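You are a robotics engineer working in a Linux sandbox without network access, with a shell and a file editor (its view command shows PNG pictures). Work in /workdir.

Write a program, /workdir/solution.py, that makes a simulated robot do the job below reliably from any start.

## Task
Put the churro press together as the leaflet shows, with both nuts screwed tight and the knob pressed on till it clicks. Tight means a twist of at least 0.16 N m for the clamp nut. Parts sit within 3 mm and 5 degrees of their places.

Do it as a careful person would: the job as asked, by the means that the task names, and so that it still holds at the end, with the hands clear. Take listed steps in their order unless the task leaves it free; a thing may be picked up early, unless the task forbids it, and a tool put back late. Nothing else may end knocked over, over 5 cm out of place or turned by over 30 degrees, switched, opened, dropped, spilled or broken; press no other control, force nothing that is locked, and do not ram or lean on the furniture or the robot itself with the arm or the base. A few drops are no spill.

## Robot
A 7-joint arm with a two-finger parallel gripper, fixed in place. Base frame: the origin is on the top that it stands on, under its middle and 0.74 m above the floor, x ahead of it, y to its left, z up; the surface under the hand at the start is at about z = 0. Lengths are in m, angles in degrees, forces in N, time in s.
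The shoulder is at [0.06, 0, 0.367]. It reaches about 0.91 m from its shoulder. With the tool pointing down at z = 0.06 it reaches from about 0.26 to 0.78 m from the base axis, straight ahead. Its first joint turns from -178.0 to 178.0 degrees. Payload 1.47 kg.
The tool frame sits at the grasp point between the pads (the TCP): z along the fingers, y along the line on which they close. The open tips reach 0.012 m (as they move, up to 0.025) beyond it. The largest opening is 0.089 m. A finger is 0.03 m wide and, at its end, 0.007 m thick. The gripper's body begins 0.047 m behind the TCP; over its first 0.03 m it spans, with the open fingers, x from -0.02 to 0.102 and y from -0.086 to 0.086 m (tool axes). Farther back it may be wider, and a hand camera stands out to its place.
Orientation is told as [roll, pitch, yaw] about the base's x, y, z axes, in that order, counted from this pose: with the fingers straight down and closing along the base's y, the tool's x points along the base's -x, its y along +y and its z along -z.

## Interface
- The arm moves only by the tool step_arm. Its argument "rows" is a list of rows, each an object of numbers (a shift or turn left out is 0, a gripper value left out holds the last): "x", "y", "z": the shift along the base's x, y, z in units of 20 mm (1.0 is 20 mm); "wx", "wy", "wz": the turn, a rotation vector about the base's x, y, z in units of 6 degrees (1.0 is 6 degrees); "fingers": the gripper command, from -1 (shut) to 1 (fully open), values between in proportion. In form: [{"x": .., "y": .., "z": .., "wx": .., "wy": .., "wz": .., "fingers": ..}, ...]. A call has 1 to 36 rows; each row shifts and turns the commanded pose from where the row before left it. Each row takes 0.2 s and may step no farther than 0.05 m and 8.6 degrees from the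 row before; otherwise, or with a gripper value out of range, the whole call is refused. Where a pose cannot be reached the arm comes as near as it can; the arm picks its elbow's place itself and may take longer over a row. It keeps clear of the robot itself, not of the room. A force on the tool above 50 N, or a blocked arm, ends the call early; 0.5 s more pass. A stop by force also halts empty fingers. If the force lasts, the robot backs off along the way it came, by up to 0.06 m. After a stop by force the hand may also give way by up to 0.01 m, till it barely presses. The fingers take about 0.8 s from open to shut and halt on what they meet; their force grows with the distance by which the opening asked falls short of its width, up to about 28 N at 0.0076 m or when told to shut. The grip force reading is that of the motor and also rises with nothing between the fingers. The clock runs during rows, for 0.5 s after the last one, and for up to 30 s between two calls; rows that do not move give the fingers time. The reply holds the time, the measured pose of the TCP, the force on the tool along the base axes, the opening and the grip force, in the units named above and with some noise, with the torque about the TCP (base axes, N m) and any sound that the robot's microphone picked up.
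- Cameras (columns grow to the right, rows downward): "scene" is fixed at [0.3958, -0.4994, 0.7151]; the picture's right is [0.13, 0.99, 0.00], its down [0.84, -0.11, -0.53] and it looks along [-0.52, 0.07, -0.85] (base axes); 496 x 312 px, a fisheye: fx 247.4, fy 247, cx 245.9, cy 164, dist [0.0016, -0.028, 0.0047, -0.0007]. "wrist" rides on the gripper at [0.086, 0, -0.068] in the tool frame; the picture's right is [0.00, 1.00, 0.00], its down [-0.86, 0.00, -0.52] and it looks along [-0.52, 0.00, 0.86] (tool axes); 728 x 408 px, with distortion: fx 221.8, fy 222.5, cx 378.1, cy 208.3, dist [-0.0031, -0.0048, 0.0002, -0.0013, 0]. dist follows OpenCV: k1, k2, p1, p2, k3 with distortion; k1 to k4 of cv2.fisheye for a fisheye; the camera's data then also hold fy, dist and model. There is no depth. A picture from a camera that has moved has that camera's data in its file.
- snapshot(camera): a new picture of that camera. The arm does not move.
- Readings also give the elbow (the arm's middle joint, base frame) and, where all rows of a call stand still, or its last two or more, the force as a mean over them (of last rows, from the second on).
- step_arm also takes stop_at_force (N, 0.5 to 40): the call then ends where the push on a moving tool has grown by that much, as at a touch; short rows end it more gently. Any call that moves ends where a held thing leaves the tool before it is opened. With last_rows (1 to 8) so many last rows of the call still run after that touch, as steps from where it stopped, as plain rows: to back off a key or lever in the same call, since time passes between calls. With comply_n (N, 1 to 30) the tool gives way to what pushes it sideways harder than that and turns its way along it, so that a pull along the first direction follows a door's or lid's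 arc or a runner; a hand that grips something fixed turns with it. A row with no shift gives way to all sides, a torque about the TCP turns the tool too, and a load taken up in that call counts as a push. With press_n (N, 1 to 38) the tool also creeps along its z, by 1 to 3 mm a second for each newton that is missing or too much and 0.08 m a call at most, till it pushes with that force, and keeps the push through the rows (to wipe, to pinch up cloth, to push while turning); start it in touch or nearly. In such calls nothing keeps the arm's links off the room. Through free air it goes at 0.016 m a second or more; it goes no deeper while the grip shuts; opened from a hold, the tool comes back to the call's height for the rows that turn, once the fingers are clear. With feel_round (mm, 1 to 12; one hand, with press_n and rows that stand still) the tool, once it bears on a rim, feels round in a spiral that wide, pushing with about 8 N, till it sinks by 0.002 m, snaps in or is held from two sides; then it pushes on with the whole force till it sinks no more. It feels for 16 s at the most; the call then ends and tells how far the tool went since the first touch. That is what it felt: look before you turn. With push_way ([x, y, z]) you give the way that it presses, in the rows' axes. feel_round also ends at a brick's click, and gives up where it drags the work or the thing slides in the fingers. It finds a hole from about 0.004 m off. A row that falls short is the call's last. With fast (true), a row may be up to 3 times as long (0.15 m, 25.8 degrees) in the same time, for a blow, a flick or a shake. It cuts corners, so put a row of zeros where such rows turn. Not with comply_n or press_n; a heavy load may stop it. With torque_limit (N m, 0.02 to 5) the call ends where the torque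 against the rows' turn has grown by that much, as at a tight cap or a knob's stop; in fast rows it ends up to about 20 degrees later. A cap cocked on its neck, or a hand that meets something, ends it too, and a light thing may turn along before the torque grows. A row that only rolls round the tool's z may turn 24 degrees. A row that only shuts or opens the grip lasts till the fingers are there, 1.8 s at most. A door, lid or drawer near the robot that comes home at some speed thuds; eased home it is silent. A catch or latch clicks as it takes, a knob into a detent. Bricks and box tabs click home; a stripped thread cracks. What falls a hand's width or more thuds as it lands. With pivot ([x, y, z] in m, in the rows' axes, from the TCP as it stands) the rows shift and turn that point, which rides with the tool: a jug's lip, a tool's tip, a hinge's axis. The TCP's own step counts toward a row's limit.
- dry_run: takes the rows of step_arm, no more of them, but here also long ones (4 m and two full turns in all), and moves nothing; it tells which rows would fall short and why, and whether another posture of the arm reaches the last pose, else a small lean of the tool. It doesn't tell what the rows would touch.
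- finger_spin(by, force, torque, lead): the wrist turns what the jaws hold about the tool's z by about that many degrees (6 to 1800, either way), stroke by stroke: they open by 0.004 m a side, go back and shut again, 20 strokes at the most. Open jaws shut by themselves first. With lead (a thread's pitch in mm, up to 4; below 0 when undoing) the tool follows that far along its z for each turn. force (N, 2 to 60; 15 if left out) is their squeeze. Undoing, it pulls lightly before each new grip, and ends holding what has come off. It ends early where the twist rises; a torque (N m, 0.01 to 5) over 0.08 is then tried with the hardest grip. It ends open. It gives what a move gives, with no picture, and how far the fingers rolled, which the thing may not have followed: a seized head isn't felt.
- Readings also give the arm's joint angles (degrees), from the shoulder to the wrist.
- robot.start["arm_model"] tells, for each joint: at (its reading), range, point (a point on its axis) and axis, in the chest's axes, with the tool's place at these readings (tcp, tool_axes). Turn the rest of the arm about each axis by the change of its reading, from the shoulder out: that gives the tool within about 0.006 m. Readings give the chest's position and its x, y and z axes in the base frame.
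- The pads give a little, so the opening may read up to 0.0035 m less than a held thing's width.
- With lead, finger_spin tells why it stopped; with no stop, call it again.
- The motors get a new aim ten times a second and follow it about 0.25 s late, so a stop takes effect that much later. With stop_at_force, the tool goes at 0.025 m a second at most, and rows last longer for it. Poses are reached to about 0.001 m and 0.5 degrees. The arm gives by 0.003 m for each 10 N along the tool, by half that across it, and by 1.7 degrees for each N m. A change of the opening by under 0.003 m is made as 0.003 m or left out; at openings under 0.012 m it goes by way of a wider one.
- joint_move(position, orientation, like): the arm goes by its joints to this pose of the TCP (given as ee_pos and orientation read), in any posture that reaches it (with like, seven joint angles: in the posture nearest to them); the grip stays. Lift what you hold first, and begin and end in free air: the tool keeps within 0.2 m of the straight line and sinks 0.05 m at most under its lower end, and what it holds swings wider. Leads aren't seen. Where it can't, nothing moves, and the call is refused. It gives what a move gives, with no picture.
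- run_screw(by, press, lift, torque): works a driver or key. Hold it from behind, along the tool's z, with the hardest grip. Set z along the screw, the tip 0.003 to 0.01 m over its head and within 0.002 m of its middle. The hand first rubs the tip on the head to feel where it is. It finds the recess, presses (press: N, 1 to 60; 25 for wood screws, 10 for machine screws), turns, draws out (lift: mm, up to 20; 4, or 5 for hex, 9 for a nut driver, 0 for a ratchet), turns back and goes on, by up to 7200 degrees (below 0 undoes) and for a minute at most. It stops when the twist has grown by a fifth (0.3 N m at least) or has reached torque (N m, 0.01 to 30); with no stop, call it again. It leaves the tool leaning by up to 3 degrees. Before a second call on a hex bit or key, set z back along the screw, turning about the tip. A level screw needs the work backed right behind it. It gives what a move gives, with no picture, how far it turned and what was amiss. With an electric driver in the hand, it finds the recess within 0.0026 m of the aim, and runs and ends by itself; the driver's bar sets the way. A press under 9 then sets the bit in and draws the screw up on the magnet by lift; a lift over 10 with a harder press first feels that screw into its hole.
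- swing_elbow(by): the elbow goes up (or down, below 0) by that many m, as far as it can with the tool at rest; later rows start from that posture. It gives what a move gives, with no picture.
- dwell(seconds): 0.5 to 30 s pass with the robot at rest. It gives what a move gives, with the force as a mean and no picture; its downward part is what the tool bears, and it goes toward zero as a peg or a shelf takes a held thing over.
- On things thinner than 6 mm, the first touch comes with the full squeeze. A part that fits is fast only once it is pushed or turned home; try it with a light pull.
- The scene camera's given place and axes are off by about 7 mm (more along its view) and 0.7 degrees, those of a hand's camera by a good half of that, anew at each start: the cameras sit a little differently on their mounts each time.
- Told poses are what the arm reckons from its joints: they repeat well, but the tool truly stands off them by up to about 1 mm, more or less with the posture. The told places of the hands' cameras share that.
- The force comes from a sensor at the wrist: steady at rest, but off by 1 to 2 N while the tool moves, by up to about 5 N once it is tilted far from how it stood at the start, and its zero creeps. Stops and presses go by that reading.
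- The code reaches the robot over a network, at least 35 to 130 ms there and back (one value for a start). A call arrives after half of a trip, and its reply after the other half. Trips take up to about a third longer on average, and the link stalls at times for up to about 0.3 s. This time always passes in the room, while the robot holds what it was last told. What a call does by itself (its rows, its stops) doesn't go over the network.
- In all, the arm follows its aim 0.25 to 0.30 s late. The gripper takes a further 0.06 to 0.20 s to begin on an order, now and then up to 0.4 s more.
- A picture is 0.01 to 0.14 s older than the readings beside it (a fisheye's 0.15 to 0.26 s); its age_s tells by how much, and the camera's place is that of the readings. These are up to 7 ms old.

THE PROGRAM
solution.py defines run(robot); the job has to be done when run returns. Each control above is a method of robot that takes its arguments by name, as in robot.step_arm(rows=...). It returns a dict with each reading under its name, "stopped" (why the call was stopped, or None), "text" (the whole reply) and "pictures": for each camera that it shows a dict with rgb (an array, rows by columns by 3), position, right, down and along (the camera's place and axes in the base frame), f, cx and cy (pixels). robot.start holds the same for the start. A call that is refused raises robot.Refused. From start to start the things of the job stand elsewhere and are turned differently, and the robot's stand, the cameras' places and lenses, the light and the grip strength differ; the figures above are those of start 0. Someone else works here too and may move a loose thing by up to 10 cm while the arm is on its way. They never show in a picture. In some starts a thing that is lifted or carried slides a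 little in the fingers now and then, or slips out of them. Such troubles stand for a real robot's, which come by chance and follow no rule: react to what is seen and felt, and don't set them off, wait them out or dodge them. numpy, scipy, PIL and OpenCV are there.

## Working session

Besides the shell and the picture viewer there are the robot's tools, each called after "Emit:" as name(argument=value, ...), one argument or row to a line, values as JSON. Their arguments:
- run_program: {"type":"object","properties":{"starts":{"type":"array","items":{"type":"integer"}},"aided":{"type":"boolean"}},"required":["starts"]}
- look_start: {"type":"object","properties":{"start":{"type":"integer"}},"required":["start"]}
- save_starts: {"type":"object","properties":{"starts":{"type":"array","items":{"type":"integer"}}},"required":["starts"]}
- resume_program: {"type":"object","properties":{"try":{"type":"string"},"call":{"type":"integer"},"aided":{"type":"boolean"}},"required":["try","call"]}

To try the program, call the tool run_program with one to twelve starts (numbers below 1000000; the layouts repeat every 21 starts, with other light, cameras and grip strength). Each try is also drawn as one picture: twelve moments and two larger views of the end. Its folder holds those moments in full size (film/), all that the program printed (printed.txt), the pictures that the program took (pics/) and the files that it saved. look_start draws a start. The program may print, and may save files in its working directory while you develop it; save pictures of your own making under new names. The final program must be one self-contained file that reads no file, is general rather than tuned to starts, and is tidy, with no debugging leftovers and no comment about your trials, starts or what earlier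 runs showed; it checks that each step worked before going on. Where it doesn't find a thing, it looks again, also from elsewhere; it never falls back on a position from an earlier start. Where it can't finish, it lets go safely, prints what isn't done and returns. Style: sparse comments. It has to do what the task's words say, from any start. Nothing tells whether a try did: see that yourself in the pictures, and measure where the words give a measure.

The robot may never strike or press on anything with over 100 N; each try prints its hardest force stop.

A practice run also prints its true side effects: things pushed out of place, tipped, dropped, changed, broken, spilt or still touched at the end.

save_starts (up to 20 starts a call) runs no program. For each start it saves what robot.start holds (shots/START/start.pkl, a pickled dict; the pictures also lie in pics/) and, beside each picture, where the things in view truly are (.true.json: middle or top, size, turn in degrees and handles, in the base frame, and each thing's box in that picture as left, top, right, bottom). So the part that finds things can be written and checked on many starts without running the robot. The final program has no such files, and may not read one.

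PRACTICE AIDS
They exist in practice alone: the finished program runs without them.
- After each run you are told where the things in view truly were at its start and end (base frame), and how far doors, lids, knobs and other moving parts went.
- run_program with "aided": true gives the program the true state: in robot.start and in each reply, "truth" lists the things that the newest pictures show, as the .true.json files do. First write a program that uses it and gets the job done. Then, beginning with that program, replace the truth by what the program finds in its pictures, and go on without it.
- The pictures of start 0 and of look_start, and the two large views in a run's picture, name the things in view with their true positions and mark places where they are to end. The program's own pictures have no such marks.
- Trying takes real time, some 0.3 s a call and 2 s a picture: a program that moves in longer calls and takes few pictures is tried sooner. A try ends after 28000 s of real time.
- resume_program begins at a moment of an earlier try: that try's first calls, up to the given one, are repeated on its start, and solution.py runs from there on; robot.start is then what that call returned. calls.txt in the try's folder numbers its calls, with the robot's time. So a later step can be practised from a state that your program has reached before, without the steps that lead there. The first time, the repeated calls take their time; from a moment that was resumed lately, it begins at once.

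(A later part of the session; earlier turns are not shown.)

```bash
cd /workdir && cat src/c_parts.py src/d_vision.py
```

```text
# ---------------------------------------------------------------- the parts
# Each has its origin under its middle and x along its length.

ALL, NEAR, FAR = 0, 1, -1


def edge(half, corner, z, side=ALL, at=0.0):
    """Points, outward normals and visible side of a level outline."""
    rows = []
    inner = np.array(half) - corner
    for quarter, sign in enumerate(([1, 1], [-1, 1], [-1, -1], [1, -1])):
        start = quarter * np.pi / 2
        count = int(np.clip(corner / 0.0018, 4, 14))
        for angle in start + (np.arange(count) + 0.5) / count * np.pi / 2:
            normal = np.array([np.cos(angle), np.sin(angle)])
            rows.append([*inner * sign + corner * normal, z, *normal, 0, side])
        normal, length = np.array([np.cos(start), np.sin(start)]), inner[1 - quarter % 2]
        for s in np.linspace(-length, length, int(length / 0.0016)):
            rows.append([*normal * half + s * normal[::-1], z, *normal, 0, side])
    return np.array(rows) + [at, 0, 0, 0, 0, 0, 0]


def circle(radius, z, side=ALL, at=0.0):
    return edge((radius, radius), radius, z, side, at)


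Solid = namedtuple('Solid', 'half corner bottom top at', defaults=[0.0])


def drum(radius, bottom, top, at=0.0):
    return Solid((radius, radius), radius, bottom, top, at)


class Part:
    """A part's shape and looks; tilts are those in degrees at which it can come to rest."""

    def __init__(self, colour, level, solids, edges, hole=0.0, tilts=(0,)):
        self.colour, self.level, self.solids, self.hole, self.tilts = colour, level, solids, hole, np.radians(tilts)
        self.flank = 'grey' if colour in ('bright line', 'pale') else colour
        self.edges = np.vstack(edges)
        self.half, self.corner = max(solids)[:2]
        self.height = max(solid.top for solid in solids)
        self.long = self.half[0] > self.half[1]
        self.hulls = [np.vstack([edge(solid.half, solid.corner, z, at=solid.at)[::2, :3] for z in solid[2:4]])
                      for solid in solids]
        self.points = np.vstack(self.hulls)
        self.spheres = np.unique([[x, 0, z, half[1]] for half, _, bottom, top, _ in solids
                                  for x in np.linspace(-1, 1, 7) * (half[0] - half[1])
                                  for z in np.arange(bottom + 0.6 * half[1], max(top, bottom + half[1]), 0.015)], axis=0)

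    def middle(self, pose):
        return apply(pose, [0, 0, self.height / 2])

    def resting(self, middle, yaw=0.0, tilt=0.0):
        """Its pose on the table, with its top tilted towards the yaw; of two like ends the far one is the top."""
        if len(self.solids) == 1 and 0 < tilt < 3 and about_z(yaw)[:2, 0] @ (middle[:2] - SHOULDER[:2]) < 0:
            yaw += np.pi
        pose = frame(middle[:2], about_z(yaw) @ rotation([0, tilt, 0])) @ frame([0, 0, -self.height / 2])
        return raised(pose, -apply(pose, self.points)[:, 2].min())


def slab(colour, half, corner, height, holes, hole=0.0):
    outline = [edge(half, corner, height), edge(half, corner, 0, NEAR)]
    return Part(colour, height / 2, [Solid(half, corner, 0, height)],
                outline + [circle(radius, height, ALL, x) for x, radius in holes], hole)


POST, POST_TOP, POST_SHOULDER, BASE_TOP, ROD_RADIUS = 0.078, 0.245, 0.076, 0.016, 0.0045
POSTS = (-POST, POST)
ROD_END, PAN_MOUTH = circle(0.0036, 0.152), edge((0.0422, 0.0252), 0.0052, 0.017)
PARTS = {
    'stand': Part('teal', 0.01, [Solid((0.11, 0.065), 0.0127, 0, BASE_TOP)]
                  + [drum(radius, 0, top, x) for x in POSTS for radius, top in ((0.01, POST_SHOULDER), (0.004, POST_TOP))],
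                  [edge((0.11, 0.065), 0.0127, BASE_TOP, FAR)] + [circle(0.009, POST_SHOULDER, ALL, x) for x in POSTS]
                  + [circle(0.0031, POST_TOP, FAR, x) for x in POSTS]),
    'pan': Part('yellow', 0.009, [Solid((0.045, 0.028), 0.008, 0, 0.018)],
                [edge((0.045, 0.028), 0.008, 0.0173, FAR), edge((0.0422, 0.0252), 0.0052, 0.017, NEAR),
                 edge((0.045, 0.028), 0.008, 0.0022, NEAR)]),
    'plate': slab('grey', (0.094, 0.027), 0.009, 0.012, [(0, 0.0187), (-POST, 0.0049), (POST, 0.0049)], 0.0187),
    'bar': slab('dark', (0.094, 0.018), 0.008, 0.014, [(0, 0.0058), (-POST, 0.005), (POST, 0.005)]),
    'holder': Part('blue', 0.03, [drum(0.0175, 0, 0.014), drum(0.0295, 0.014, 0.044)],
                   [circle(0.0297, 0.044), circle(0.0297, 0.0138, NEAR)], tilts=(0, 90, 180)),
    'nozzle': Part('yellow', 0.035, [drum(0.011, 0, 0.029), drum(0.025, 0.029, 0.037)],
                   [circle(0.025, 0.037), circle(0.0246, 0.0284, NEAR), circle(0.0107, 0.037)], tilts=(0, 64, 90, 180)),
    'knob': Part('red', 0.025, [drum(0.011, 0, 0.016), drum(0.024, 0.016, 0.028), drum(0.016, 0.028, 0.034)],
                 [circle(0.0235, 0.0283, FAR), circle(0.0236, 0.0162, NEAR)], tilts=(0, 58, 100, 180)),
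    'ring': Part('red', 0.004, [drum(0.025, 0, 0.008)],
                 [circle(0.0248, 0.0076, FAR), circle(0.0246, 0.0004, NEAR), circle(0.0179, 0.0073, NEAR),
                  circle(0.0182, 0.0009, FAR)], 0.017),
    'collar': Part('green', 0.006, [drum(0.014, 0, 0.012)],
                   [circle(0.0139, 0.012), circle(0.0135, 0.0012, NEAR), circle(0.0054, 0.012)], tilts=(0, 90)),
    'barrel': Part('bright line', 0.11, [drum(0.0255, 0, 0.11)],
                   [circle(0.0255, 0.11), circle(0.0224, 0.11)], 0.0215, (0, 90)),
    'plunger': Part('pale', 0.01, [drum(0.0215, 0, 0.016), drum(ROD_RADIUS, 0.016, 0.152)],
                    [circle(0.0213, 0.016), circle(0.0213, 0.0004, NEAR)], tilts=(0, 97)),
    'nut': Part('dark', 0.008, [drum(0.0155, 0, 0.015)],
                [circle(0.0152, 0.015), circle(0.015, 0, NEAR)] + 3 * [circle(0.0042, 0.015)], tilts=(0, 90)),
    'rest': Part('bright line', 0.032, [drum(0.019, 0, 0.032)], [circle(0.019, 0.032), circle(0.012, 0.032)], 0.012),
}


def kind(name):
    return name.split()[-1]


def shape(name):
    return PARTS[kind(name)]


def tilt_of(pose):
    return np.arccos(np.clip(pose[2, 2], -1, 1))


def yaw_of(pose):
    """Like heading, but also for a part that is tilted about its y."""
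    return np.arctan2(-pose[0, 1], pose[1, 1])


def upright(pose):
    return tilt_of(pose) < 0.15

# ---------------------------------------------------------------- seeing

HUES = {'wood': (0.28, -0.32), 'grey': (0.0, 0.0), 'teal': (-0.26, 0.02), 'blue': (-0.2, 0.42), 'olive': (0.04, -0.4),
        'green': (-0.35, -0.42), 'red': (0.7, -0.14), 'yellow': (0.2, -0.92)}  # log(R/G), log(B/G)
CELL = 0.002


class Camera:
    """The wrist camera: its told seat on the hand, the error of that, and its colour cast."""

    def __init__(self, seat):
        self.seat = seat
        self.error = np.eye(4)
        self.cast = np.zeros(2)

    def balance(self, views):
        """Finds the cast under which both the table's wood and the room's grey show."""
        hues = np.vstack([view.hues[view.steep & (view.open_view > 0)][::41] for view in views])

        def like(colour, cast, reach=0.07):
            return hues[np.linalg.norm(hues - HUES[colour] - cast, axis=1) < reach] - HUES[colour]

        self.cast = max(product(np.arange(-0.4, 0.41, 0.04), repeat=2),
                        key=lambda cast: len(like('wood', cast)) * len(like('grey', cast)))
        for reach in (0.15, 0.12):
            self.cast = np.median(like('wood', self.cast, reach), axis=0)


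def told_pose(picture):
    axes = Rotation.from_matrix(np.array([picture[k] for k in ('right', 'down', 'along')]).T)
    return frame(picture['position'], axes.as_matrix())


class View:
    def __init__(self, picture, opening, camera):
        self.camera, self.told = camera, told_pose(picture)
        self.hand = self.told @ inverse(camera.seat)
        self.lens = np.array([[picture['f'], 0, picture['cx']], [0, picture['fy'], picture['cy']], [0, 0, 1]])
        self.size = picture['rgb'].shape[1::-1]
        maps = cv2.initUndistortRectifyMap(self.lens, np.array(picture['dist'], float), None, self.lens,
                                           self.size, cv2.CV_32FC1)
        self.rgb = cv2.remap(np.asarray(picture['rgb'], np.uint8), *maps, cv2.INTER_CUBIC,
                             borderMode=cv2.BORDER_REPLICATE)
        self.open_view = np.zeros(self.size[::-1], np.uint8)
        self.open_view[3:-32, 3:-3] = 1
        fingers = finger_spheres(round(opening, 3))
        for side in (-1, 1):
            for section in range(6):
                spheres = fingers[fingers[:, 1] * side > 0][4 * section:4 * section + 8]
                self.hide(apply(self.hand, box_points(spheres)))

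    @property
    def pose(self):
        return self.told @ self.camera.error

    def project(self, points, pose=None):
        pose = self.pose if pose is None else pose
        local = (points - pose[:3, 3]) @ pose[:3, :3] @ self.lens.T
        return local[..., :2] / np.maximum(local[..., 2:], 0.01)

    def hide(self, points, mask=None):
        """Marks the hull of these points as not to be looked at."""
        hull = cv2.convexHull(self.project(points).clip(-9000, 9000).astype(np.int32))
        cv2.fillConvexPoly(self.open_view if mask is None else mask, hull, 0)

    def shows(self, pixels):
        x, y = np.moveaxis(pixels.round().clip(0, np.array(self.size) - 1).astype(int), -1, 0)
        return self.open_view[y, x] > 0

    @cached_property
    def steep(self):
        """Where the picture looks down steeply enough to tell places on the table."""
        pixels = np.dstack(np.meshgrid(np.arange(self.size[0]), np.arange(self.size[1]), [1]))
        rays = pixels @ (self.told[:3, :3] @ inverse(self.lens)).T
        return rays[..., 2] < -np.clip(self.told[2, 3] / 0.9, 0.25, 0.53) * np.linalg.norm(rays, axis=2)

    @cached_property
    def lab(self):
        return cv2.cvtColor(self.rgb.astype(np.float32) / 255, cv2.COLOR_RGB2Lab)

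    @cached_property
    def log_rgb(self):
        return np.log(cv2.GaussianBlur(self.rgb.astype(np.float32), (0, 0), 0.7) + 8)

    @property
    def hues(self):
        return self.log_rgb[..., ::2] - self.log_rgb[..., 1:2]

    @cached_property
    def colours(self):
        """For each colour a map of where it shows."""
        rgb = self.log_rgb
        red, blue = np.moveaxis(self.hues - np.float32(self.camera.cast), 2, 0)
        nearest = np.argmin([(red - r) ** 2 + (blue - b) ** 2 for r, b in HUES.values()], axis=0)
        maps = {name: nearest == i for i, name in enumerate(HUES)}
        wood = (maps['wood'] & (self.open_view > 0)).astype(np.float32)
        light = rgb[..., 1]
        around = cv2.blur(light * wood, (81, 81)) + 0.01 * (light * wood).sum() / (wood.sum() + 1)
        light = light - around / (cv2.blur(wood, (81, 81)) + 0.01)
        maps['dark'], maps['pale'] = maps['grey'] & (light < 0.1), maps['grey'] & (light > 0.1)
        maps['yellow'] |= (self.rgb[..., 1] > 235) & (blue < -0.06)
        maps['bright line'] = (cv2.morphologyEx(rgb[..., 2], cv2.MORPH_TOPHAT, np.ones((9, 9))) / 0.5).clip(0, 1)
        return {name: (255 * m).astype(np.uint8) for name, m in maps.items()}


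def box_points(spheres):
    corners = np.array([[x, y, z] for x in (-1, 1) for y in (-1, 1) for z in (-1, 1)])
    return (spheres[:, None, :3] + corners * spheres[:, None, 3:]).reshape(-1, 3)


class Map:
    """A square of the table seen from straight above, put together from views."""

    def __init__(self, views, middle, reach, blind=()):
        self.views, self.count = views, int(2 * reach / CELL)
        self.corner = np.array(middle[:2]) - reach
        self.grid = self.corner + CELL * np.dstack(np.meshgrid(*[np.arange(self.count)] * 2))
        self.masks = [view.open_view * view.steep for view in views]
        for view, mask in zip(views, self.masks):
            for points in blind:
                if (((points - view.pose[:3, 3]) @ view.pose[:3, 2]) > 0.02).all():
                    view.hide(points, mask)

    def layer(self, colour, level, only=None):
        """How much of the colour lies at that height, and by how many views each cell is seen."""
        sums = np.zeros((self.count, self.count, 2), np.float32)
        plane = np.array([[CELL, 0, self.corner[0]], [0, CELL, self.corner[1]], [0, 0, level], [0, 0, 1]])
        for view, mask in zip(self.views, self.masks):
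            if only in (None, view):
                sums += cv2.warpPerspective(np.dstack([view.colours[colour] * mask, 255 * mask]),
                                            view.lens @ (inverse(view.pose) @ plane)[:3], (self.count, self.count),
                                            flags=cv2.INTER_LINEAR | cv2.WARP_INVERSE_MAP)
        return sums[..., 0] / np.maximum(sums[..., 1], 1), sums[..., 1] / 255

    def covers(self, name, pose):
        """The share of the part's outline that would be in view."""
        part = shape(name)
        cells = (apply(pose, part.edges[:, :3])[None, :, :2] - self.corner) / CELL
        return (sample(self.layer(part.colour, part.level)[1], cells) > 0.5).mean()

    def find(self, name, allowed, lift=0.0):
        """The best match of the part's colour and shape: its score, up to 1, and its pose."""
        part = shape(name)
        colour, seen = self.layer(part.colour, part.level + lift)
        seen = seen.clip(0, 1)
        span = int((np.hypot(*part.half) + 0.014) / CELL)
        offsets = CELL * np.dstack(np.meshgrid(*[np.arange(-span, span + 1)] * 2))
        free, best = allowed(self.grid), (0.0, flat(*self.corner))
        for yaw in np.radians(np.arange(0, 180, 4) if shape(name).long else [0]):
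            depth = outside(offsets, column(flat(0, 0, yaw), part.half, 0, part.corner))
            if part.hole:
                depth = np.maximum(depth, part.hole - np.hypot(offsets[..., 0], offsets[..., 1]))
            inner, outer = np.float32(depth < 0), np.float32((depth > 0.003) & (depth < 0.014))
            inner, outer = inner / inner.sum(), outer / outer.sum()
            score = free * correlate((colour - 0.5) * seen, inner - outer)
            cell = np.unravel_index(score.argmax(), score.shape)
            if score[cell] > best[0]:
                best = (float(score[cell]), flat(*self.grid[cell], yaw, lift))
        return best

    def study(self, name, allowed, lift=0.0):
        """The way of lying whose outline best matches the part's colour in each view: its score and pose."""
        part, middle, level = shape(name), self.corner + CELL * self.count / 2, 0.015 + lift
        layers = [(view.pose[:3, 3], *self.layer(part.flank, level, view)) for view in self.views]
        layers = [(eye, colour * seen, seen) for eye, colour, seen in layers if seen.mean() > 0.3]
        free, best = allowed(self.grid), (0.0, flat(*middle))
        for tilt in part.tilts:
            for yaw in np.radians(np.arange(0, 360, 5) if 0 < tilt < 3 else [0]):
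                common, either = np.zeros((2, self.count, self.count))
                for eye, colour, seen in layers:
                    inner = shadow(part, raised(part.resting(middle, yaw, tilt), lift), eye, level)
                    rim = cv2.dilate(inner, np.ones((11, 11))) - inner
                    common += correlate(colour, inner)
                    either += correlate(0.8 * seen + 0.2, inner) + correlate(colour, rim)
                score = free * common / (either + 1)
                cell = np.unravel_index(score.argmax(), score.shape)
                if score[cell] > best[0]:
                    best = (float(score[cell]), raised(part.resting(self.grid[cell], yaw, tilt), lift))
        return best


def correlate(image, kernel):
    return cv2.filter2D(image, -1, kernel, borderType=cv2.BORDER_CONSTANT)


def shadow(part, pose, eye, level):
    """The map cells round the part's middle that it covers at that height, seen from the eye."""
    hulls = [apply(pose, hull) - eye for hull in part.hulls]
    hulls = [(eye + hull * (level - eye[2]) / hull[:, 2:] - part.middle(pose))[:, :2] / CELL for hull in hulls]
    span = int(min(abs(np.vstack(hulls)).max(), 60)) + 6
    fine = np.zeros((8 * span + 4, 8 * span + 4), np.float32)
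    for hull in hulls:
        cv2.fillConvexPoly(fine, cv2.convexHull(np.int32(4 * (hull + span) + 2)), 1.0)
    return cv2.resize(fine, None, fx=0.25, fy=0.25, interpolation=cv2.INTER_AREA)


def outside(points, obstacle):
    """Signed level distance of points from an obstacle."""
    x, y, yaw, half_x, half_y, corner = obstacle[:6]
    local = abs((points - [x, y]) @ about_z(yaw)[:2, :2]) - [half_x, half_y]
    return np.linalg.norm(local.clip(0), axis=-1) + local.max(axis=-1).clip(None, 0) - corner


def twist(values):
    return frame(values[:3], rotation(values[3:6]))


def trace(view, edges, pose):
    """The model's visible edge points, their pixels and their normals in the picture."""
    points, normals = apply(pose, edges[:, :3]), edges[:, 3:6] @ pose[:3, :3].T
    pixels = view.project(points)
    along = view.project(points + 1e-4 * np.cross(pose[:3, 2], normals)) - pixels
    across = along[:, ::-1] * [1, -1] / (np.linalg.norm(along, axis=1, keepdims=True) + 1e-12)
    facing = ((view.pose[:3, 3] - points) * normals).sum(axis=1)
    keep = (facing * edges[:, 6] >= 0) & view.shows(pixels)
    return edges[keep, :3], pixels[keep], across[keep]


def sample(image, pixels):
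    pixels = pixels.astype(np.float32)
    return cv2.remap(image, pixels[..., 0], pixels[..., 1], cv2.INTER_CUBIC, borderMode=cv2.BORDER_REPLICATE)


def nearest_edges(view, pixels, across, reach):
    """How far along each normal the picture has an edge, and how strong that is."""
    steps = np.arange(-reach - 2, reach + 2.01, 0.25)
    lines = pixels[:, None] + across[:, None] * steps[:, None]
    along = (across[:, ::-1] * [1, -1])[:, None]
    profile = np.mean([sample(view.lab, lines + side * along) for side in (-0.8, 0, 0.8)], axis=0)
    slope = 4 * np.linalg.norm(gaussian_filter1d(profile, 2, axis=1, order=1), axis=2)
    before, middle, after = slope[:, :-2], slope[:, 1:-1], slope[:, 2:]
    peaks = (middle >= before) & (middle > after) & (abs(steps[1:-1]) <= reach)
    best = np.arange(len(pixels)), (peaks * middle * np.exp(-(steps[1:-1] / reach) ** 2)).argmax(axis=1)
    fine = 0.125 * (before - after)[best] / np.minimum((before - 2 * middle + after)[best], -1e-9)
    darkness = (18 / (profile[..., 0].mean(axis=1).clip(0) + 1)).clip(1, 2.5)
    return steps[1:-1][best[1]] + fine * peaks[best], (middle * peaks)[best] * darkness


def contrast(view, edges, pose):
    """How strongly most of these edges show."""
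    _, pixels, across = trace(view, edges, pose)
    return np.median(nearest_edges(view, pixels, across, 1.5)[1]) if len(pixels) else 0.0


def unmoved(before, after, edges, pose):
    """Whether the edges of a held part lie in the later view where they lay in the earlier."""
    _, pixels, across = trace(before, edges, pose)
    (first, strength), (second, _) = (nearest_edges(view, pixels, across, 2) for view in (before, after))
    same = abs(first - second) < 0.6
    sets = [(strength > 3) & (abs(across[:, axis]) > 0.7) for axis in (0, 1)]
    return all(same[chosen].mean() > 0.6 for chosen in sets if chosen.any())


def best_placed(view, edges, poses):
    """Of these poses, which lie near one another, the one that puts the model on the strongest edges."""
    middle = poses[len(poses) // 2]
    points, _, across = trace(view, edges, middle)
    if len(points) < 8:
        return middle
    pixels = view.project(np.array([apply(pose, points) for pose in poses]))
    step = sample(view.lab, pixels + 0.7 * across) - sample(view.lab, pixels - 0.7 * across)
    return poses[np.sqrt(np.linalg.norm(step, axis=-1)).mean(axis=1).argmax()]


def around(pose, reach):
    line = np.linspace(-reach, reach, 2 * int(reach / 0.0008) + 1)
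    return [shifted(pose, [x, y]) for x in line for y in line]


def fit(views, edges, pose, spread, basis=None, reaches=(3, 2, 1.5), seat_spread=None):
    """Lays the model's edges on those in the views, moving it within the spread of each axis of the basis.

    With seat_spread the camera's seat is corrected too. Returns the pose and the share of edges that match.
    """
    camera = views[0].camera
    basis = pose if basis is None else basis
    local, seat = inverse(basis) @ pose, camera.error
    spread = np.r_[spread, np.zeros(6) if seat_spread is None else seat_spread]
    free = np.flatnonzero(spread)

    def unpack(x):
        values = np.zeros(12)
        values[free] = x * spread[free]
        return basis @ twist(values[:6]) @ local, seat @ twist(values[6:])

    def misses(x):
        model, error = unpack(x)
        return np.concatenate([((view.project(apply(model, points), view.told @ error) - found) * across).sum(axis=1)
                               for view, points, found, across in matches])

    x = np.zeros(len(free))
    for reach in reaches:
        matches, tried = [], 0
        for view in views:
            points, pixels, across = trace(view, edges, pose)
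            if len(points):
                offset, strength = nearest_edges(view, pixels, across, reach)
                good = strength > 1.5
                matches.append((view, points[good], (pixels + across * offset[:, None])[good], across[good]))
                tried += len(points)
        if tried < 12:
            return pose, 0.0
        slopes = np.array([misses(x + step) - misses(x) for step in 0.01 * np.eye(len(x))]).T / 0.01
        for scale in (reach, reach / 2, reach / 4, reach / 4):
            miss = misses(x)
            weighted = slopes.T / (1 + (miss / scale) ** 2)
            x = x - np.linalg.solve(weighted @ slopes + np.eye(len(x)), weighted @ miss + x)
        pose, camera.error = unpack(x)
    return pose, (abs(misses(x)) < 0.7).sum() / tried


STRAIGHT, ASKEW = [0.0004, 0.0003, 0.003, 0.003, 0.005, 0.005], [0.003, 0.0005, 0.003, 0.005, 0.08, 0.01]


def fit_held(view, edges, pose, spread):
    return fit([view], edges, pose, spread, view.hand @ frame([0, 0, 0.015]))


def slid_to(view, edges, pose):
    """Where a held part has slid: straight down between the pads, unless another way fits clearly better."""
    pads = view.hand @ frame([0, 0, 0.015])

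    def best(xs, zs, tilts, spread):
        poses = [pads @ frame([x, 0, z], rotation([0, tilt, 0])) @ inverse(pads) @ pose
                 for x, z, tilt in product(xs, zs, np.radians(tilts))]
        return fit_held(view, edges, best_placed(view, edges, poses), spread)

    straight = best([0], np.arange(-0.004, 0.012, 0.0005), [0], STRAIGHT)
    askew = best(np.linspace(-0.008, 0.008, 17), np.linspace(-0.006, 0.01, 17), np.linspace(-12, 12, 9), ASKEW)
    return askew if askew[1] > straight[1] + 0.15 else straight
```

```bash
cd /workdir && cat src/e_table.py src/f_plan.py
```

```text
# ---------------------------------------------------------------- what lies where

LOOSE = ['pan', 'bar', 'plate', 'holder', 'nozzle', 'knob', 'ring', 'collar', 'barrel', 'plunger',
         'first nut', 'second nut']
LEAFLET_DEPTH, LEAFLET_TOP, LEAFLET_LEAN = 0.193, 0.265, 0.15
IN_REST, ON_STAND = 0.004, 0.011  # how high the nozzle hangs in its rest, and a part lies on or against the stand
SURE = {'barrel': 0.2, 'rest': 0.12}  # thin rims give low scores
MOUNT_CORNERS = np.array([[x, y, z] for x in (-0.14, 0.14) for y in (-0.13, 0.21) for z in (0.07, 0.1)])


def sure(name):
    return SURE.get(name, 0.42)


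def columns_of(name, pose):
    if name == 'leaflet':
        return [column(pose, (0.217, (LEAFLET_DEPTH - back) / 2), LEAFLET_TOP * min(1, (back + 0.02) / LEAFLET_LEAN),
                       at=(0, (LEAFLET_DEPTH + back) / 2)) for back in np.arange(0, LEAFLET_LEAN, 0.02)]
    if upright(pose):
        return [column(pose, solid.half, pose[2, 3] + solid.top, solid.corner, (solid.at, 0))
                for solid in sorted(shape(name).solids, reverse=True)]
    level = flat(0, 0, yaw_of(pose))
    hulls = [apply(inverse(level) @ pose, hull) for hull in shape(name).hulls]
    return [column(level, np.ptp(hull[:, :2], axis=0) / 2, hull[:, 2].max(), at=hull[:, :2].mean(axis=0))
            for hull in hulls]


def all_columns(things, but=None):
    return [one for name, pose in things.items() if name != but for one in columns_of(name, pose)]


def near(pose, reach):
    return lambda points: np.linalg.norm(points - pose[:2, 3], axis=-1) < reach


def turned_like(name, pose, other):
    """The same place of an upright part, turned as nearly like the other pose as its shape allows."""
    turn = wrap(2 * (yaw_of(pose) - yaw_of(other))) / 2 * shape(name).long
    return flat(*pose[:2, 3], yaw_of(other) + turn, other[2, 3] * upright(other))


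class Table:
    """The table top, the wall behind it and the things that stand on it."""

    def __init__(self):
        self.top = None
        self.wall = []
        self.things = {}
        self.fitted = {}
        self.false_leads = []

    def obstacles(self, but=None):
        return self.wall + all_columns({**self.things, **self.fitted}, but)

    def on_stand(self, name, pose):
        base = columns_of('stand', self.things['stand'])[0]
        return outside(apply(pose, shape(name).points)[:, :2], base).min() < -0.004

    def map(self, views, middle, reach):
        blind = [MOUNT_CORNERS]
        if 'leaflet' in self.things:
            corners = [[x, y, z] for x in (-0.215, 0.215)
                       for y, z in ((-0.004, 0), (LEAFLET_DEPTH, 0), (LEAFLET_LEAN, LEAFLET_TOP + 0.008))]
            blind.append(apply(self.things['leaflet'], corners))
        blind += [apply(pose, hull) for name, pose in self.fitted.items() for hull in shape(name).hulls]
        return Map(views, middle, reach, blind)

    def doubt(self, name):
        """Counts a vain try at the part's spot; after three the spot is ruled out."""
        self.false_leads.append((name, frame(shape(name).middle(self.things[name]))))

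    def room_for(self, name, also_on=None):
        """Tells for points whether the part's middle could be there."""
        def allowed(points):
            free = outside(points, self.top) < -0.01
            for other, pose in self.things.items():
                if other not in (name, also_on) and {name, other} != {'rest', 'nozzle'}:
                    free &= outside(points, columns_of(other, pose)[0]) > 0.6 * shape(name).half[1]
            for foot in (pillar(flat(0, 0), 0.125, 0), column(flat(0, 0.04), (0.12, 0.15), 0)):
                free &= outside(points, foot) > 0.01
            return free & (sum(near(spot, 0.03)(points) for other, spot in self.false_leads if other == name) < 3)
        return allowed

    def find_room(self, views):
        whole = Map(views, (0.45, 0), 0.95)
        share, seen = whole.layer('wood', 0)
        wood = cv2.morphologyEx(np.uint8(share > 0.55), cv2.MORPH_OPEN, np.ones((11, 11)))
        _, labels, stats, _ = cv2.connectedComponentsWithStats(wood)
        if len(stats) < 2:
            raise Failed('the table is not in view')
        points = whole.grid[labels == 1 + stats[1:, cv2.CC_STAT_AREA].argmax()]
        middle, size, degrees = cv2.minAreaRect(np.float32(points))
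        top = flat(*middle, np.radians(degrees))
        self.top = column(top, np.array(size) / 2, 0)

        # The leaflet leans at one side of the table, with the wall behind it.
        pale = whole.layer('pale', 0)[0] * (outside(whole.grid, self.top) < -0.02)
        patch = cv2.blur(np.float32(pale), (61, 61))
        spot = apply(inverse(top), [*whole.grid[np.unravel_index(patch.argmax(), patch.shape)], 0])
        across = int(size[1] < size[0])
        back = top @ flat(0, 0, across * np.pi / 2 + (spot[across] < 0) * np.pi) @ flat(size[across] / 2, 0, -np.pi / 2)
        self.wall = [column(back, (2, 0.5), 2, at=(0, 0.495))]
        along = np.linspace(-0.206, 0.206, 41)
        probes = np.array([[x, y, 0] for y in (0.008, -0.008) for x in along]
                          + [[x, 0.006, 0] for x in np.r_[0.215:0.28:0.01, -0.215:-0.28:-0.01]])
        signs = np.r_[np.ones(41), -np.ones(len(probes) - 41)]
        covered = (0.5 - share) * seen.clip(0, 1)
        spot_x = apply(inverse(back) @ top, spot)[0]
        choices = [back @ flat(spot_x + x, y - LEAFLET_DEPTH, turn) for x in np.arange(-0.26, 0.26, 0.005)
                   for y in np.arange(-0.06, 0.03, 0.005) for turn in np.radians(np.arange(-4, 4.1, 2))]
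        cells = (np.array([apply(pose, probes)[:, :2] for pose in choices]) - whole.corner) / CELL
        self.things['leaflet'] = choices[(sample(covered, cells) @ signs).argmax()]

    def find(self, views, names, middle=(0.42, 0), reach=0.85):
        """Looks for these things afresh; gives the names of those that it did not find."""
        area, missing = self.map(views, middle, reach), []
        for name in names:
            self.things.pop(name, None)
        for name in names:
            score, pose = area.find(name, self.room_for(name))
            if score > sure(name):
                self.things[name] = pose
            else:
                missing.append(name)
        return missing

    def toppled(self, views, name, spot):
        """How well the part matches at the spot, and its pose if it lies toppled there."""
        part, allowed = shape(name), self.room_for(name, 'stand')
        area, close = self.map(views, spot, 0.045 + part.height), near(frame(spot), 0.03 + part.height / 2)
        for lift in (0.0, ON_STAND):
            score, pose = area.study(name, lambda at: close(at) & allowed(at), lift)
            if not self.on_stand(name, pose):
                break
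        return score, None if upright(pose) or score < 0.52 else pose

    def find_again(self, views, name, middle=(0.42, 0), reach=0.85):
        """Looks for a part that has moved and may have toppled; True if it is found."""
        missing = self.find(views, [name], middle, reach)
        if len(shape(name).tilts) > 1 and (missing or shape(name).height > 0.1):
            area, results = self.map(views, middle, reach), []
            patches = area.layer(shape(name).flank, 0.015)[0] * self.room_for(name, 'stand')(area.grid)
            patches = cv2.GaussianBlur(patches, (0, 0), 0.6 * shape(name).half[0] / CELL)
            while len(results) < 5 and patches.max() > 0.3:
                spot = area.grid[np.unravel_index(patches.argmax(), patches.shape)]
                patches[near(frame(spot), 0.06)(area.grid)] = 0
                results.append(self.toppled(views, name, spot))
            pose = max(results, key=lambda result: result[0], default=(0, None))[1]
            if pose is not None:
                self.things[name] = pose
        if name not in self.things:
            area = self.map(views, self.things['stand'][:2, 3], 0.3)
            score, pose = area.find(name, self.room_for(name, 'stand'), ON_STAND)
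            if score > 0.8 * sure(name) and self.on_stand(name, pose):
                self.things[name] = pose
        return name in self.things

    def refresh(self, views):
        """Follows the upright loose things that these views show."""
        for name in LOOSE:
            pose = self.things.get(name)
            if pose is None or not upright(pose) or self.on_stand(name, pose):
                continue
            if min(gap(view.hand, pose) for view in views) > 0.3:
                continue
            area = self.map(views, pose[:2, 3], 0.14 + shape(name).half[0])
            if area.covers(name, pose) > 0.85:
                here, there = area.find(name, near(pose, 0.012)), area.find(name, self.room_for(name))
                score, found = there if there[0] > here[0] + 0.2 else here
                if score > 1.2 * sure(name):
                    self.things[name] = turned_like(name, found, pose)

    def locate_upright(self, view, name):
        part, pose = shape(name), self.things[name]
        pose = pose if upright(pose) else flat(*part.middle(pose)[:2], yaw_of(pose))
        score, found = self.map([view], pose[:2, 3], 0.04 + part.half[0]).find(name, near(pose, 0.02))
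        if score < sure(name):
            return None, 0.0
        fits = []
        for guess in (pose, turned_like(name, found, pose)):
            guess = best_placed(view, part.edges, around(guess, 0.008))
            if name == 'nozzle':
                lifted = fit([view], part.edges, guess, [0.005, 0.005, 0.005, 0, 0, 0], reaches=(4, 3, 2))[0]
                guess = flat(*lifted[:2, 3], heading(pose), IN_REST * (lifted[2, 3] > IN_REST / 2))
            fits.append(fit([view], part.edges, guess, [0.005, 0.005, 0, 0, 0, 0.06 * part.long], reaches=(4, 3, 2, 1.5)))
        return max(fits, key=lambda result: result[1])

    def locate(self, views, name):
        """The exact pose of a thing from close by, or None if it is not about where it was."""
        part, before = shape(name), self.things[name]
        pose, share = self.locate_upright(views[-1], name)
        if share < (0.65 if upright(before) and name != 'knob' else 0.88) and len(part.tilts) > 1:
            lying = self.toppled(views, name, part.middle(before)[:2])[1]
            if lying is not None:
                return lying @ flat(0, 0, yaw_of(lying) - yaw_of(before)) if tilt_of(lying) > 3 else lying
        if share < 0.35:
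            return None
        if name == 'pan' and contrast(views[-1], PAN_MOUTH, pose) < 3.5:
            return part.resting(pose[:2, 3], yaw_of(pose), np.pi)
        return pose

    def gripped(self, view, name, grasp):
        """The pose of a part that the fingers have closed on and centred; None for a long one not seen there."""
        closing = grasp.hand[:3, 1]
        pose = shifted(self.things[name], closing * (closing @ (view.hand[:3, 3] - grasp.hand[:3, 3])))
        if not upright(pose):
            return pose
        found, share = fit([view], shape(name).edges, pose, [0.0004, 0.002, 0.0015, 0, 0, 0.03 * shape(name).long],
                           flat(*pose[:2, 3], yaw_of(grasp.hand)), reaches=(4, 3, 2, 1.5))
        return found if share > 0.3 else None if shape(name).long else pose

# ---------------------------------------------------------------- choosing grips and ways

Grip = namedtuple('Grip', 'at facing width tip spare fits')  # fits: good for putting the part in
Grasp = namedtuple('Grasp', 'hand grip direct')
TIPS = {'holder': 0.025, 'nozzle': 0.025, 'ring': 0.002, 'barrel': 0.083, 'plunger': 0.126, 'nut': 0.003,
        'collar': 0.002, 'knob': 0.014}
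WAISTS = {'pan': 0.009, 'holder': 0.031, 'nozzle': 0.033, 'barrel': 0.07, 'plunger': 0.06, 'nut': 0.0075,
          'collar': 0.006, 'knob': 0.022}
LEANS = (0, 10, 20, 30, 38, 46, 54)
HEIGHTS = (0.1, 0.16, 0.22, 0.28, 0.33, 0.38, 0.43, 0.48)
ENDS, ALL_ROUND = np.radians([0, 180]), np.radians(np.arange(0, 360, 15))


def width_of(name):
    return 2 * ROD_RADIUS if name == 'plunger' else 2 * shape(name).half[1]


def grips(name, facings=ALL_ROUND):
    if name == 'pan':
        return ([Grip((0, y), a, 0.003, 0.007, 0.018, True) for y in (-0.0265, 0.0265) for a in ENDS]
                + [Grip((x, 0), a + np.pi / 2, 0.003, 0.006, 0.018, False) for x in (-0.0435, 0.0435) for a in ENDS]
                + [Grip((x, 0), a, 0.056, 0.003, 0.012, False) for x in (-0.02, 0, 0.02) for a in ENDS])
    along = np.linspace(-0.07, 0.07, 7)
    if name == 'plate':
        return ([Grip((0, y), a, 0.0083, 0.002, 0.016, True) for y in (-0.0228, 0.0228) for a in ENDS]
                + [Grip((x, 0), a, 0.054, 0.002, 0.011, False) for x in along for a in ENDS])
    if name == 'bar':
        return [Grip((x, 0), a, 0.036, 0.002, 0.012, abs(x) < 0.001) for x in along for a in ENDS]
    return [Grip((0, 0), a, width_of(name), TIPS[kind(name)], 0.012, True) for a in facings]


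def grips_as_it_lies(name, pose):
    """A level frame, and in it the grips. A toppled part is taken at its waist."""
    radial = ALL_ROUND + to_polar(pose)[0] - yaw_of(pose)
    if upright(pose):
        return pose, grips(name, radial)
    x, y, z = apply(pose, UP * WAISTS[kind(name)])
    spots, facings = ((-0.028, 0.028), ENDS) if shape(name).long else ([0], radial if tilt_of(pose) > 3 else ENDS)
    spare = 0.012 if tilt_of(pose) > 3 else 0.018
    ground = BASE_TOP * (apply(pose, shape(name).points)[:, 2].min() > ON_STAND / 2)
    return flat(x, y, yaw_of(pose), ground), [Grip((along, 0), a, width_of(name), z - ground - 0.009, spare, False)
                                              for along in spots for a in facings]


def hand_for(grip, lean=0.0, roll=0.0):
    """The tool pose in the grip's frame. A leaning finger takes the part with its lower corner."""
    axes = about_z(grip.facing) @ rotation([roll, 0, 0]) @ rotation([0, lean, 0]) @ DOWN
    aside = np.interp(abs(lean), [0, 0.26, 0.79], [0, 0.008, 0.013])
    low = (0.015 - aside) * abs(np.sin(lean)) + (grip.width / 2 + 0.012) * abs(np.sin(roll))
    height = max(grip.tip, 0.002 + low)
    tip = np.array([*grip.at, height]) - np.sign(lean) * aside * axes[:, 0]
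    return frame(tip - tip_reach(grip.width) * axes[:, 2], axes)


def backed(hand, by=0.06):
    return hand @ frame([0, 0, -by])


def lowest_of(spheres):
    return (spheres[:, 2] - spheres[:, 3]).min()


def room(hand, opening, obstacles, also=(), load=None):
    """By how much the arm stands clear of the obstacles, beyond a margin; also is only for the hand's body."""
    arm = posture(hand)
    if arm is None or abs(arm.joints[6]) > 162:
        return -1.0
    fingers, body = placed(hand, finger_spheres(round(opening, 3))), placed(hand, HAND_SPHERES)
    gaps = [clearance(fingers, obstacles) - 0.002, clearance(body, obstacles + list(also)) - 0.006,
            clearance(arm.spheres, obstacles + MOUNT[:1]) - 0.008, clearance(np.vstack([fingers, body]), MOUNT) - 0.012,
            lowest_of(body) - 0.006, lowest_of(arm.spheres) - 0.015]
    if load is not None:
        gaps.append(clearance(placed(hand, load), obstacles + MOUNT) - 0.002)
    return min(gaps)


def folded(hand):
    """Whether the pose is so near the base that the elbow is at its stop, or a leaning hand cannot back off."""
    if hand[2, 2] > -0.85:
        back = posture(backed(hand))
        if back is None or clearance(back.spheres[1:5], MOUNT) < 0.045:
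            return True
    return posture(hand).joints[3] > 177


def wrung(hand):
    """Whether a hand that leans sideways passes a straight wrist on its way up, where the elbow strays."""
    plans = (posture(raised(hand, up)) for up in np.arange(0, 0.3 - hand[2, 3], 0.03))
    return abs(to_polar(hand)[4]) > 0.05 and any(plan is None or abs(plan.joints[5]) < 12 for plan in plans)


def discomfort(hand, margin, roll=0):
    return (0.015 - min(margin, 0.015)) / 0.005 + 10 * (margin < 0) + ((posture(hand).joints[6] - roll) / 150) ** 2


def settings(name, pose, hand, opening):
    """Tool poses, turned about the closing line, that set the part down; the more upright, the earlier."""
    held, found = inverse(hand) @ pose, []
    for angle in [0] if upright(pose) else np.radians(np.arange(-120, 121, 4)):
        axes = rotation(hand[:3, 1] * angle) @ hand[:3, :3]
        if upright(frame([0], axes) @ held):
            axes = rotation(swing(axes @ held[:3, 2], UP)) @ axes
        turned = frame([0], axes)
        foot = apply(turned @ held, shape(name).points)[:, 2].min()
        fall = max(0, foot - lowest_of(placed(turned, finger_spheres(round(opening, 3)))),
                   foot + 0.008 - lowest_of(placed(turned, HAND_SPHERES)))
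        wrist = fall - foot - WRIST_BACK * axes[2, 2] - WRIST_ASIDE * np.hypot(*axes[:2, 2])
        if wrist > 0.075 and fall < 0.012:
            found.append((tilt_of(turned @ held) / 0.1 + fall / 0.004, raised(turned, fall - foot)))
    return sorted(found, key=lambda item: item[0])


def grasps(name, pose, obstacles):
    """The ways to take a part that lies at the pose, the best first."""
    found, itself = [], columns_of(name, pose)
    level, choices = grips_as_it_lies(name, pose)
    rolls = (0, 6, 11) if shape(name).long and upright(pose) else (0,)
    for effort, lean, roll in sorted((lean / 12 + roll / 2, lean, roll) for lean in LEANS for roll in rolls):
        if found and min(cost for cost, _ in found) < 4 + effort:
            break
        for grip, a, b in product(choices, {lean, -lean}, {roll, -roll}):
            if grip.width * roll > 0.41:
                continue
            hand, opening = level @ hand_for(grip, *np.radians([a, b])), grip.width + grip.spare
            margin = room(hand, opening, obstacles, itself)
            if margin > -0.006 and not folded(hand):
                margin = min(margin, room(backed(hand), opening, obstacles))
                direct = grip.fits and not effort
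                outcomes = [(0, hand)] if upright(pose) else settings(name, pose, hand, grip.width)
                if margin > -0.006 and outcomes:
                    detour = 0 if direct else 4 + effort + abs(grip.at[0]) / 0.04 + 2 * outcomes[0][0]
                    found.append((discomfort(hand, margin) + detour + 12 * wrung(hand), Grasp(hand, grip, direct)))
    return [grasp for _, grasp in sorted(found, key=lambda item: item[0])]


def way_into_open(name, pose, table):
    """The level shift that takes a part farthest from other things without its running into one."""
    body, obstacles = placed(pose, shape(name).spheres), table.obstacles(but=name) + MOUNT
    least = [min(clearance(body, [one]), 0.004) - 0.002 for one in obstacles]

    def merit(shift):
        track = np.vstack([body + [*shift * s, 0] for s in (0.25, 0.5, 0.75, 1)])
        squeeze = min(0, *(clearance(track, [one]) - limit for one, limit in zip(obstacles, least)))
        end = body + [*shift, 0]
        space = min(clearance(end, obstacles), -outside(end[:, :2], table.top).max() - 0.04, 0.05)
        return space + 5 * squeeze - np.linalg.norm(shift) / 10

    return max((about_z(angle) @ [length, 0, 0] for angle in ALL_ROUND for length in (0.05, 0.08, 0.11)), key=merit)


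def pressings(name, pose, shift, obstacles):
    """Poses with the shut fingertips on top of a part, from which the hand can drag it; the best first."""
    part, found = shape(name), []
    spots = np.array([-0.7, -0.4, 0.4, 0.7] if part.long else [0]) * part.half[0]
    level, top = flat(*part.middle(pose)[:2], yaw_of(pose)), apply(pose, part.points)[:, 2].max()
    for x, facing, lean in product(spots, ALL_ROUND, {sign * lean for lean in LEANS for sign in (1, -1)}):
        hand = level @ hand_for(Grip((x, 0), facing, 0, top, 0, False), np.radians(lean))
        margin = room(hand, 0, obstacles)
        if margin > -0.003 and not folded(hand):
            margin = min(margin, *(room(other, 0, obstacles) for other in (backed(hand), shifted(hand, shift))))
            if margin > -0.003:
                found.append((discomfort(hand, margin) + abs(lean) / 12 + abs(x) / 0.04 + 12 * wrung(hand), hand))
    return [hand for _, hand in sorted(found, key=lambda item: item[0])]


def crossing_room(hand, opening, obstacles, load):
    spheres = [HAND_SPHERES, finger_spheres(round(opening, 3))] + ([] if load is None else [load])
    spheres, arm = placed(hand, np.vstack(spheres)), posture(hand)
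    if arm is None:
        return -1.0
    return min(clearance(spheres, obstacles + MOUNT), clearance(arm.spheres, obstacles), lowest_of(spheres) - 0.025)


def way(start, end, opening, obstacles, load=None, lowest=0.0):
    """The lowest route on which arm and load stay well clear, else the clearest; None if none is clear."""
    best, steep = (-0.004, None), max(start[2, 2], end[2, 2]) > -0.55
    for inside, erect in ((1.0, steep), (1.0, True), (0.45, True), (0.33, True)):
        for height in HEIGHTS:
            if height > max(end[2, 3] - 0.05, lowest):
                legs = route(start, end, height, inside, erect)
                margin = min([crossing_room(pose, opening, obstacles, load) for pose in legs[1]] + [1])
                if margin > 0.02:
                    return legs
                if margin > best[0] + 0.002:
                    best = margin, legs
    return best[1]


def kept_low(start, across, opening, obstacles, load):
    """The same crossing, but rising only where it must."""
    def at(pose, height):
        return raised(pose, min(height - pose[2, 3], 0))

    def clear(pose):
        return crossing_room(pose, opening, obstacles, load) > 0.025 and not folded(pose)

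    poses, height, track = [], start[2, 3], [raised(start, HEIGHTS[-1])] + across
    for here, ahead in zip(track, across):
        before = height
        while height < ahead[2, 3] and not (clear(at(here, height)) and clear(at(ahead, height))):
            height += 0.03
        if height > before:
            foot = poses[-1] if poses else start
            top = raised(foot, min(height, ahead[2, 3]) - foot[2, 3])
            if posture(top) is None:
                return None
            poses += [foot] + between(foot, top, 0.04) + [top]
        poses.append(at(ahead, height))
    return poses + between(poses[-1], across[-1], 0.04)


def way_out(hand, opening, load, table):
    """The shortest level shift after which the load can rise past the robot's mount and the press."""
    obstacles, overhead = table.obstacles(), MOUNT + all_columns(table.fitted)
    choices = [(0.0, np.zeros(3))]
    for length, angle in product(np.arange(0, 0.1, 0.01), np.radians(np.arange(0, 360, 20))):
        shift = about_z(angle) @ [length, 0, 0]
        if clearance(placed(raised(shifted(hand, shift), 0.05), load), overhead) > 0.008:
            margin = min(room(shifted(hand, shift * s), opening, obstacles, load=load) for s in (0.5, 1))
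            if not length or margin > 0:
                return shift
            choices.append((1 + margin, shift))
    return max(choices, key=lambda choice: choice[0])[1]


def resting_places(name, held, setting, start, opening, table):
    """Free spots near the start for the setting, from which the part can be taken again from above."""
    part, obstacles = shape(name), table.obstacles(but=name)
    setting = shifted(setting, -part.middle(setting @ held)[:2])
    leaning = setting[2, 2] > -0.97
    pointing = np.arctan2(setting[1, 2], setting[0, 2]) if leaning else to_polar(start)[0]
    spots = [from_polar(a, r, 0) for a in np.radians(np.arange(-100, 101, 5)) for r in np.arange(0.28, 0.68, 0.03)]
    spots.sort(key=lambda spot: gap(spot, start))
    for space, spot in product((0.06, 0.025), spots):
        if outside(spot[:2, 3], table.top) > -0.06 - space:
            continue
        for turn in [0] if setting[2, 2] > -0.7 else np.radians([0, 20, -20, 40, -40, 70, -70]):
            hand = flat(*spot[:2, 3], to_polar(spot)[0] - pointing + turn) @ setting
            body = placed(hand @ held, part.spheres)
            if outside(body[:, :2], table.top).max() > -0.07 or clearance(body, obstacles + MOUNT) < space:
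                continue
            place = flat(*spot[:2, 3], yaw_of(hand @ held))
            again = (place @ hand_for(grip) for grip in grips(name) if grip.fits)
            if (all(room(pose, opening, obstacles) > min(0.01, lowest_of(placed(pose, HAND_SPHERES)) - 0.0065)
                    for pose in (hand, backed(hand), raised(hand, 0.06)))
                    and not (folded(hand) or wrung(hand))
                    and any(room(other, opening, obstacles) > 0.012 for other in again)):
                yield hand
                break
```

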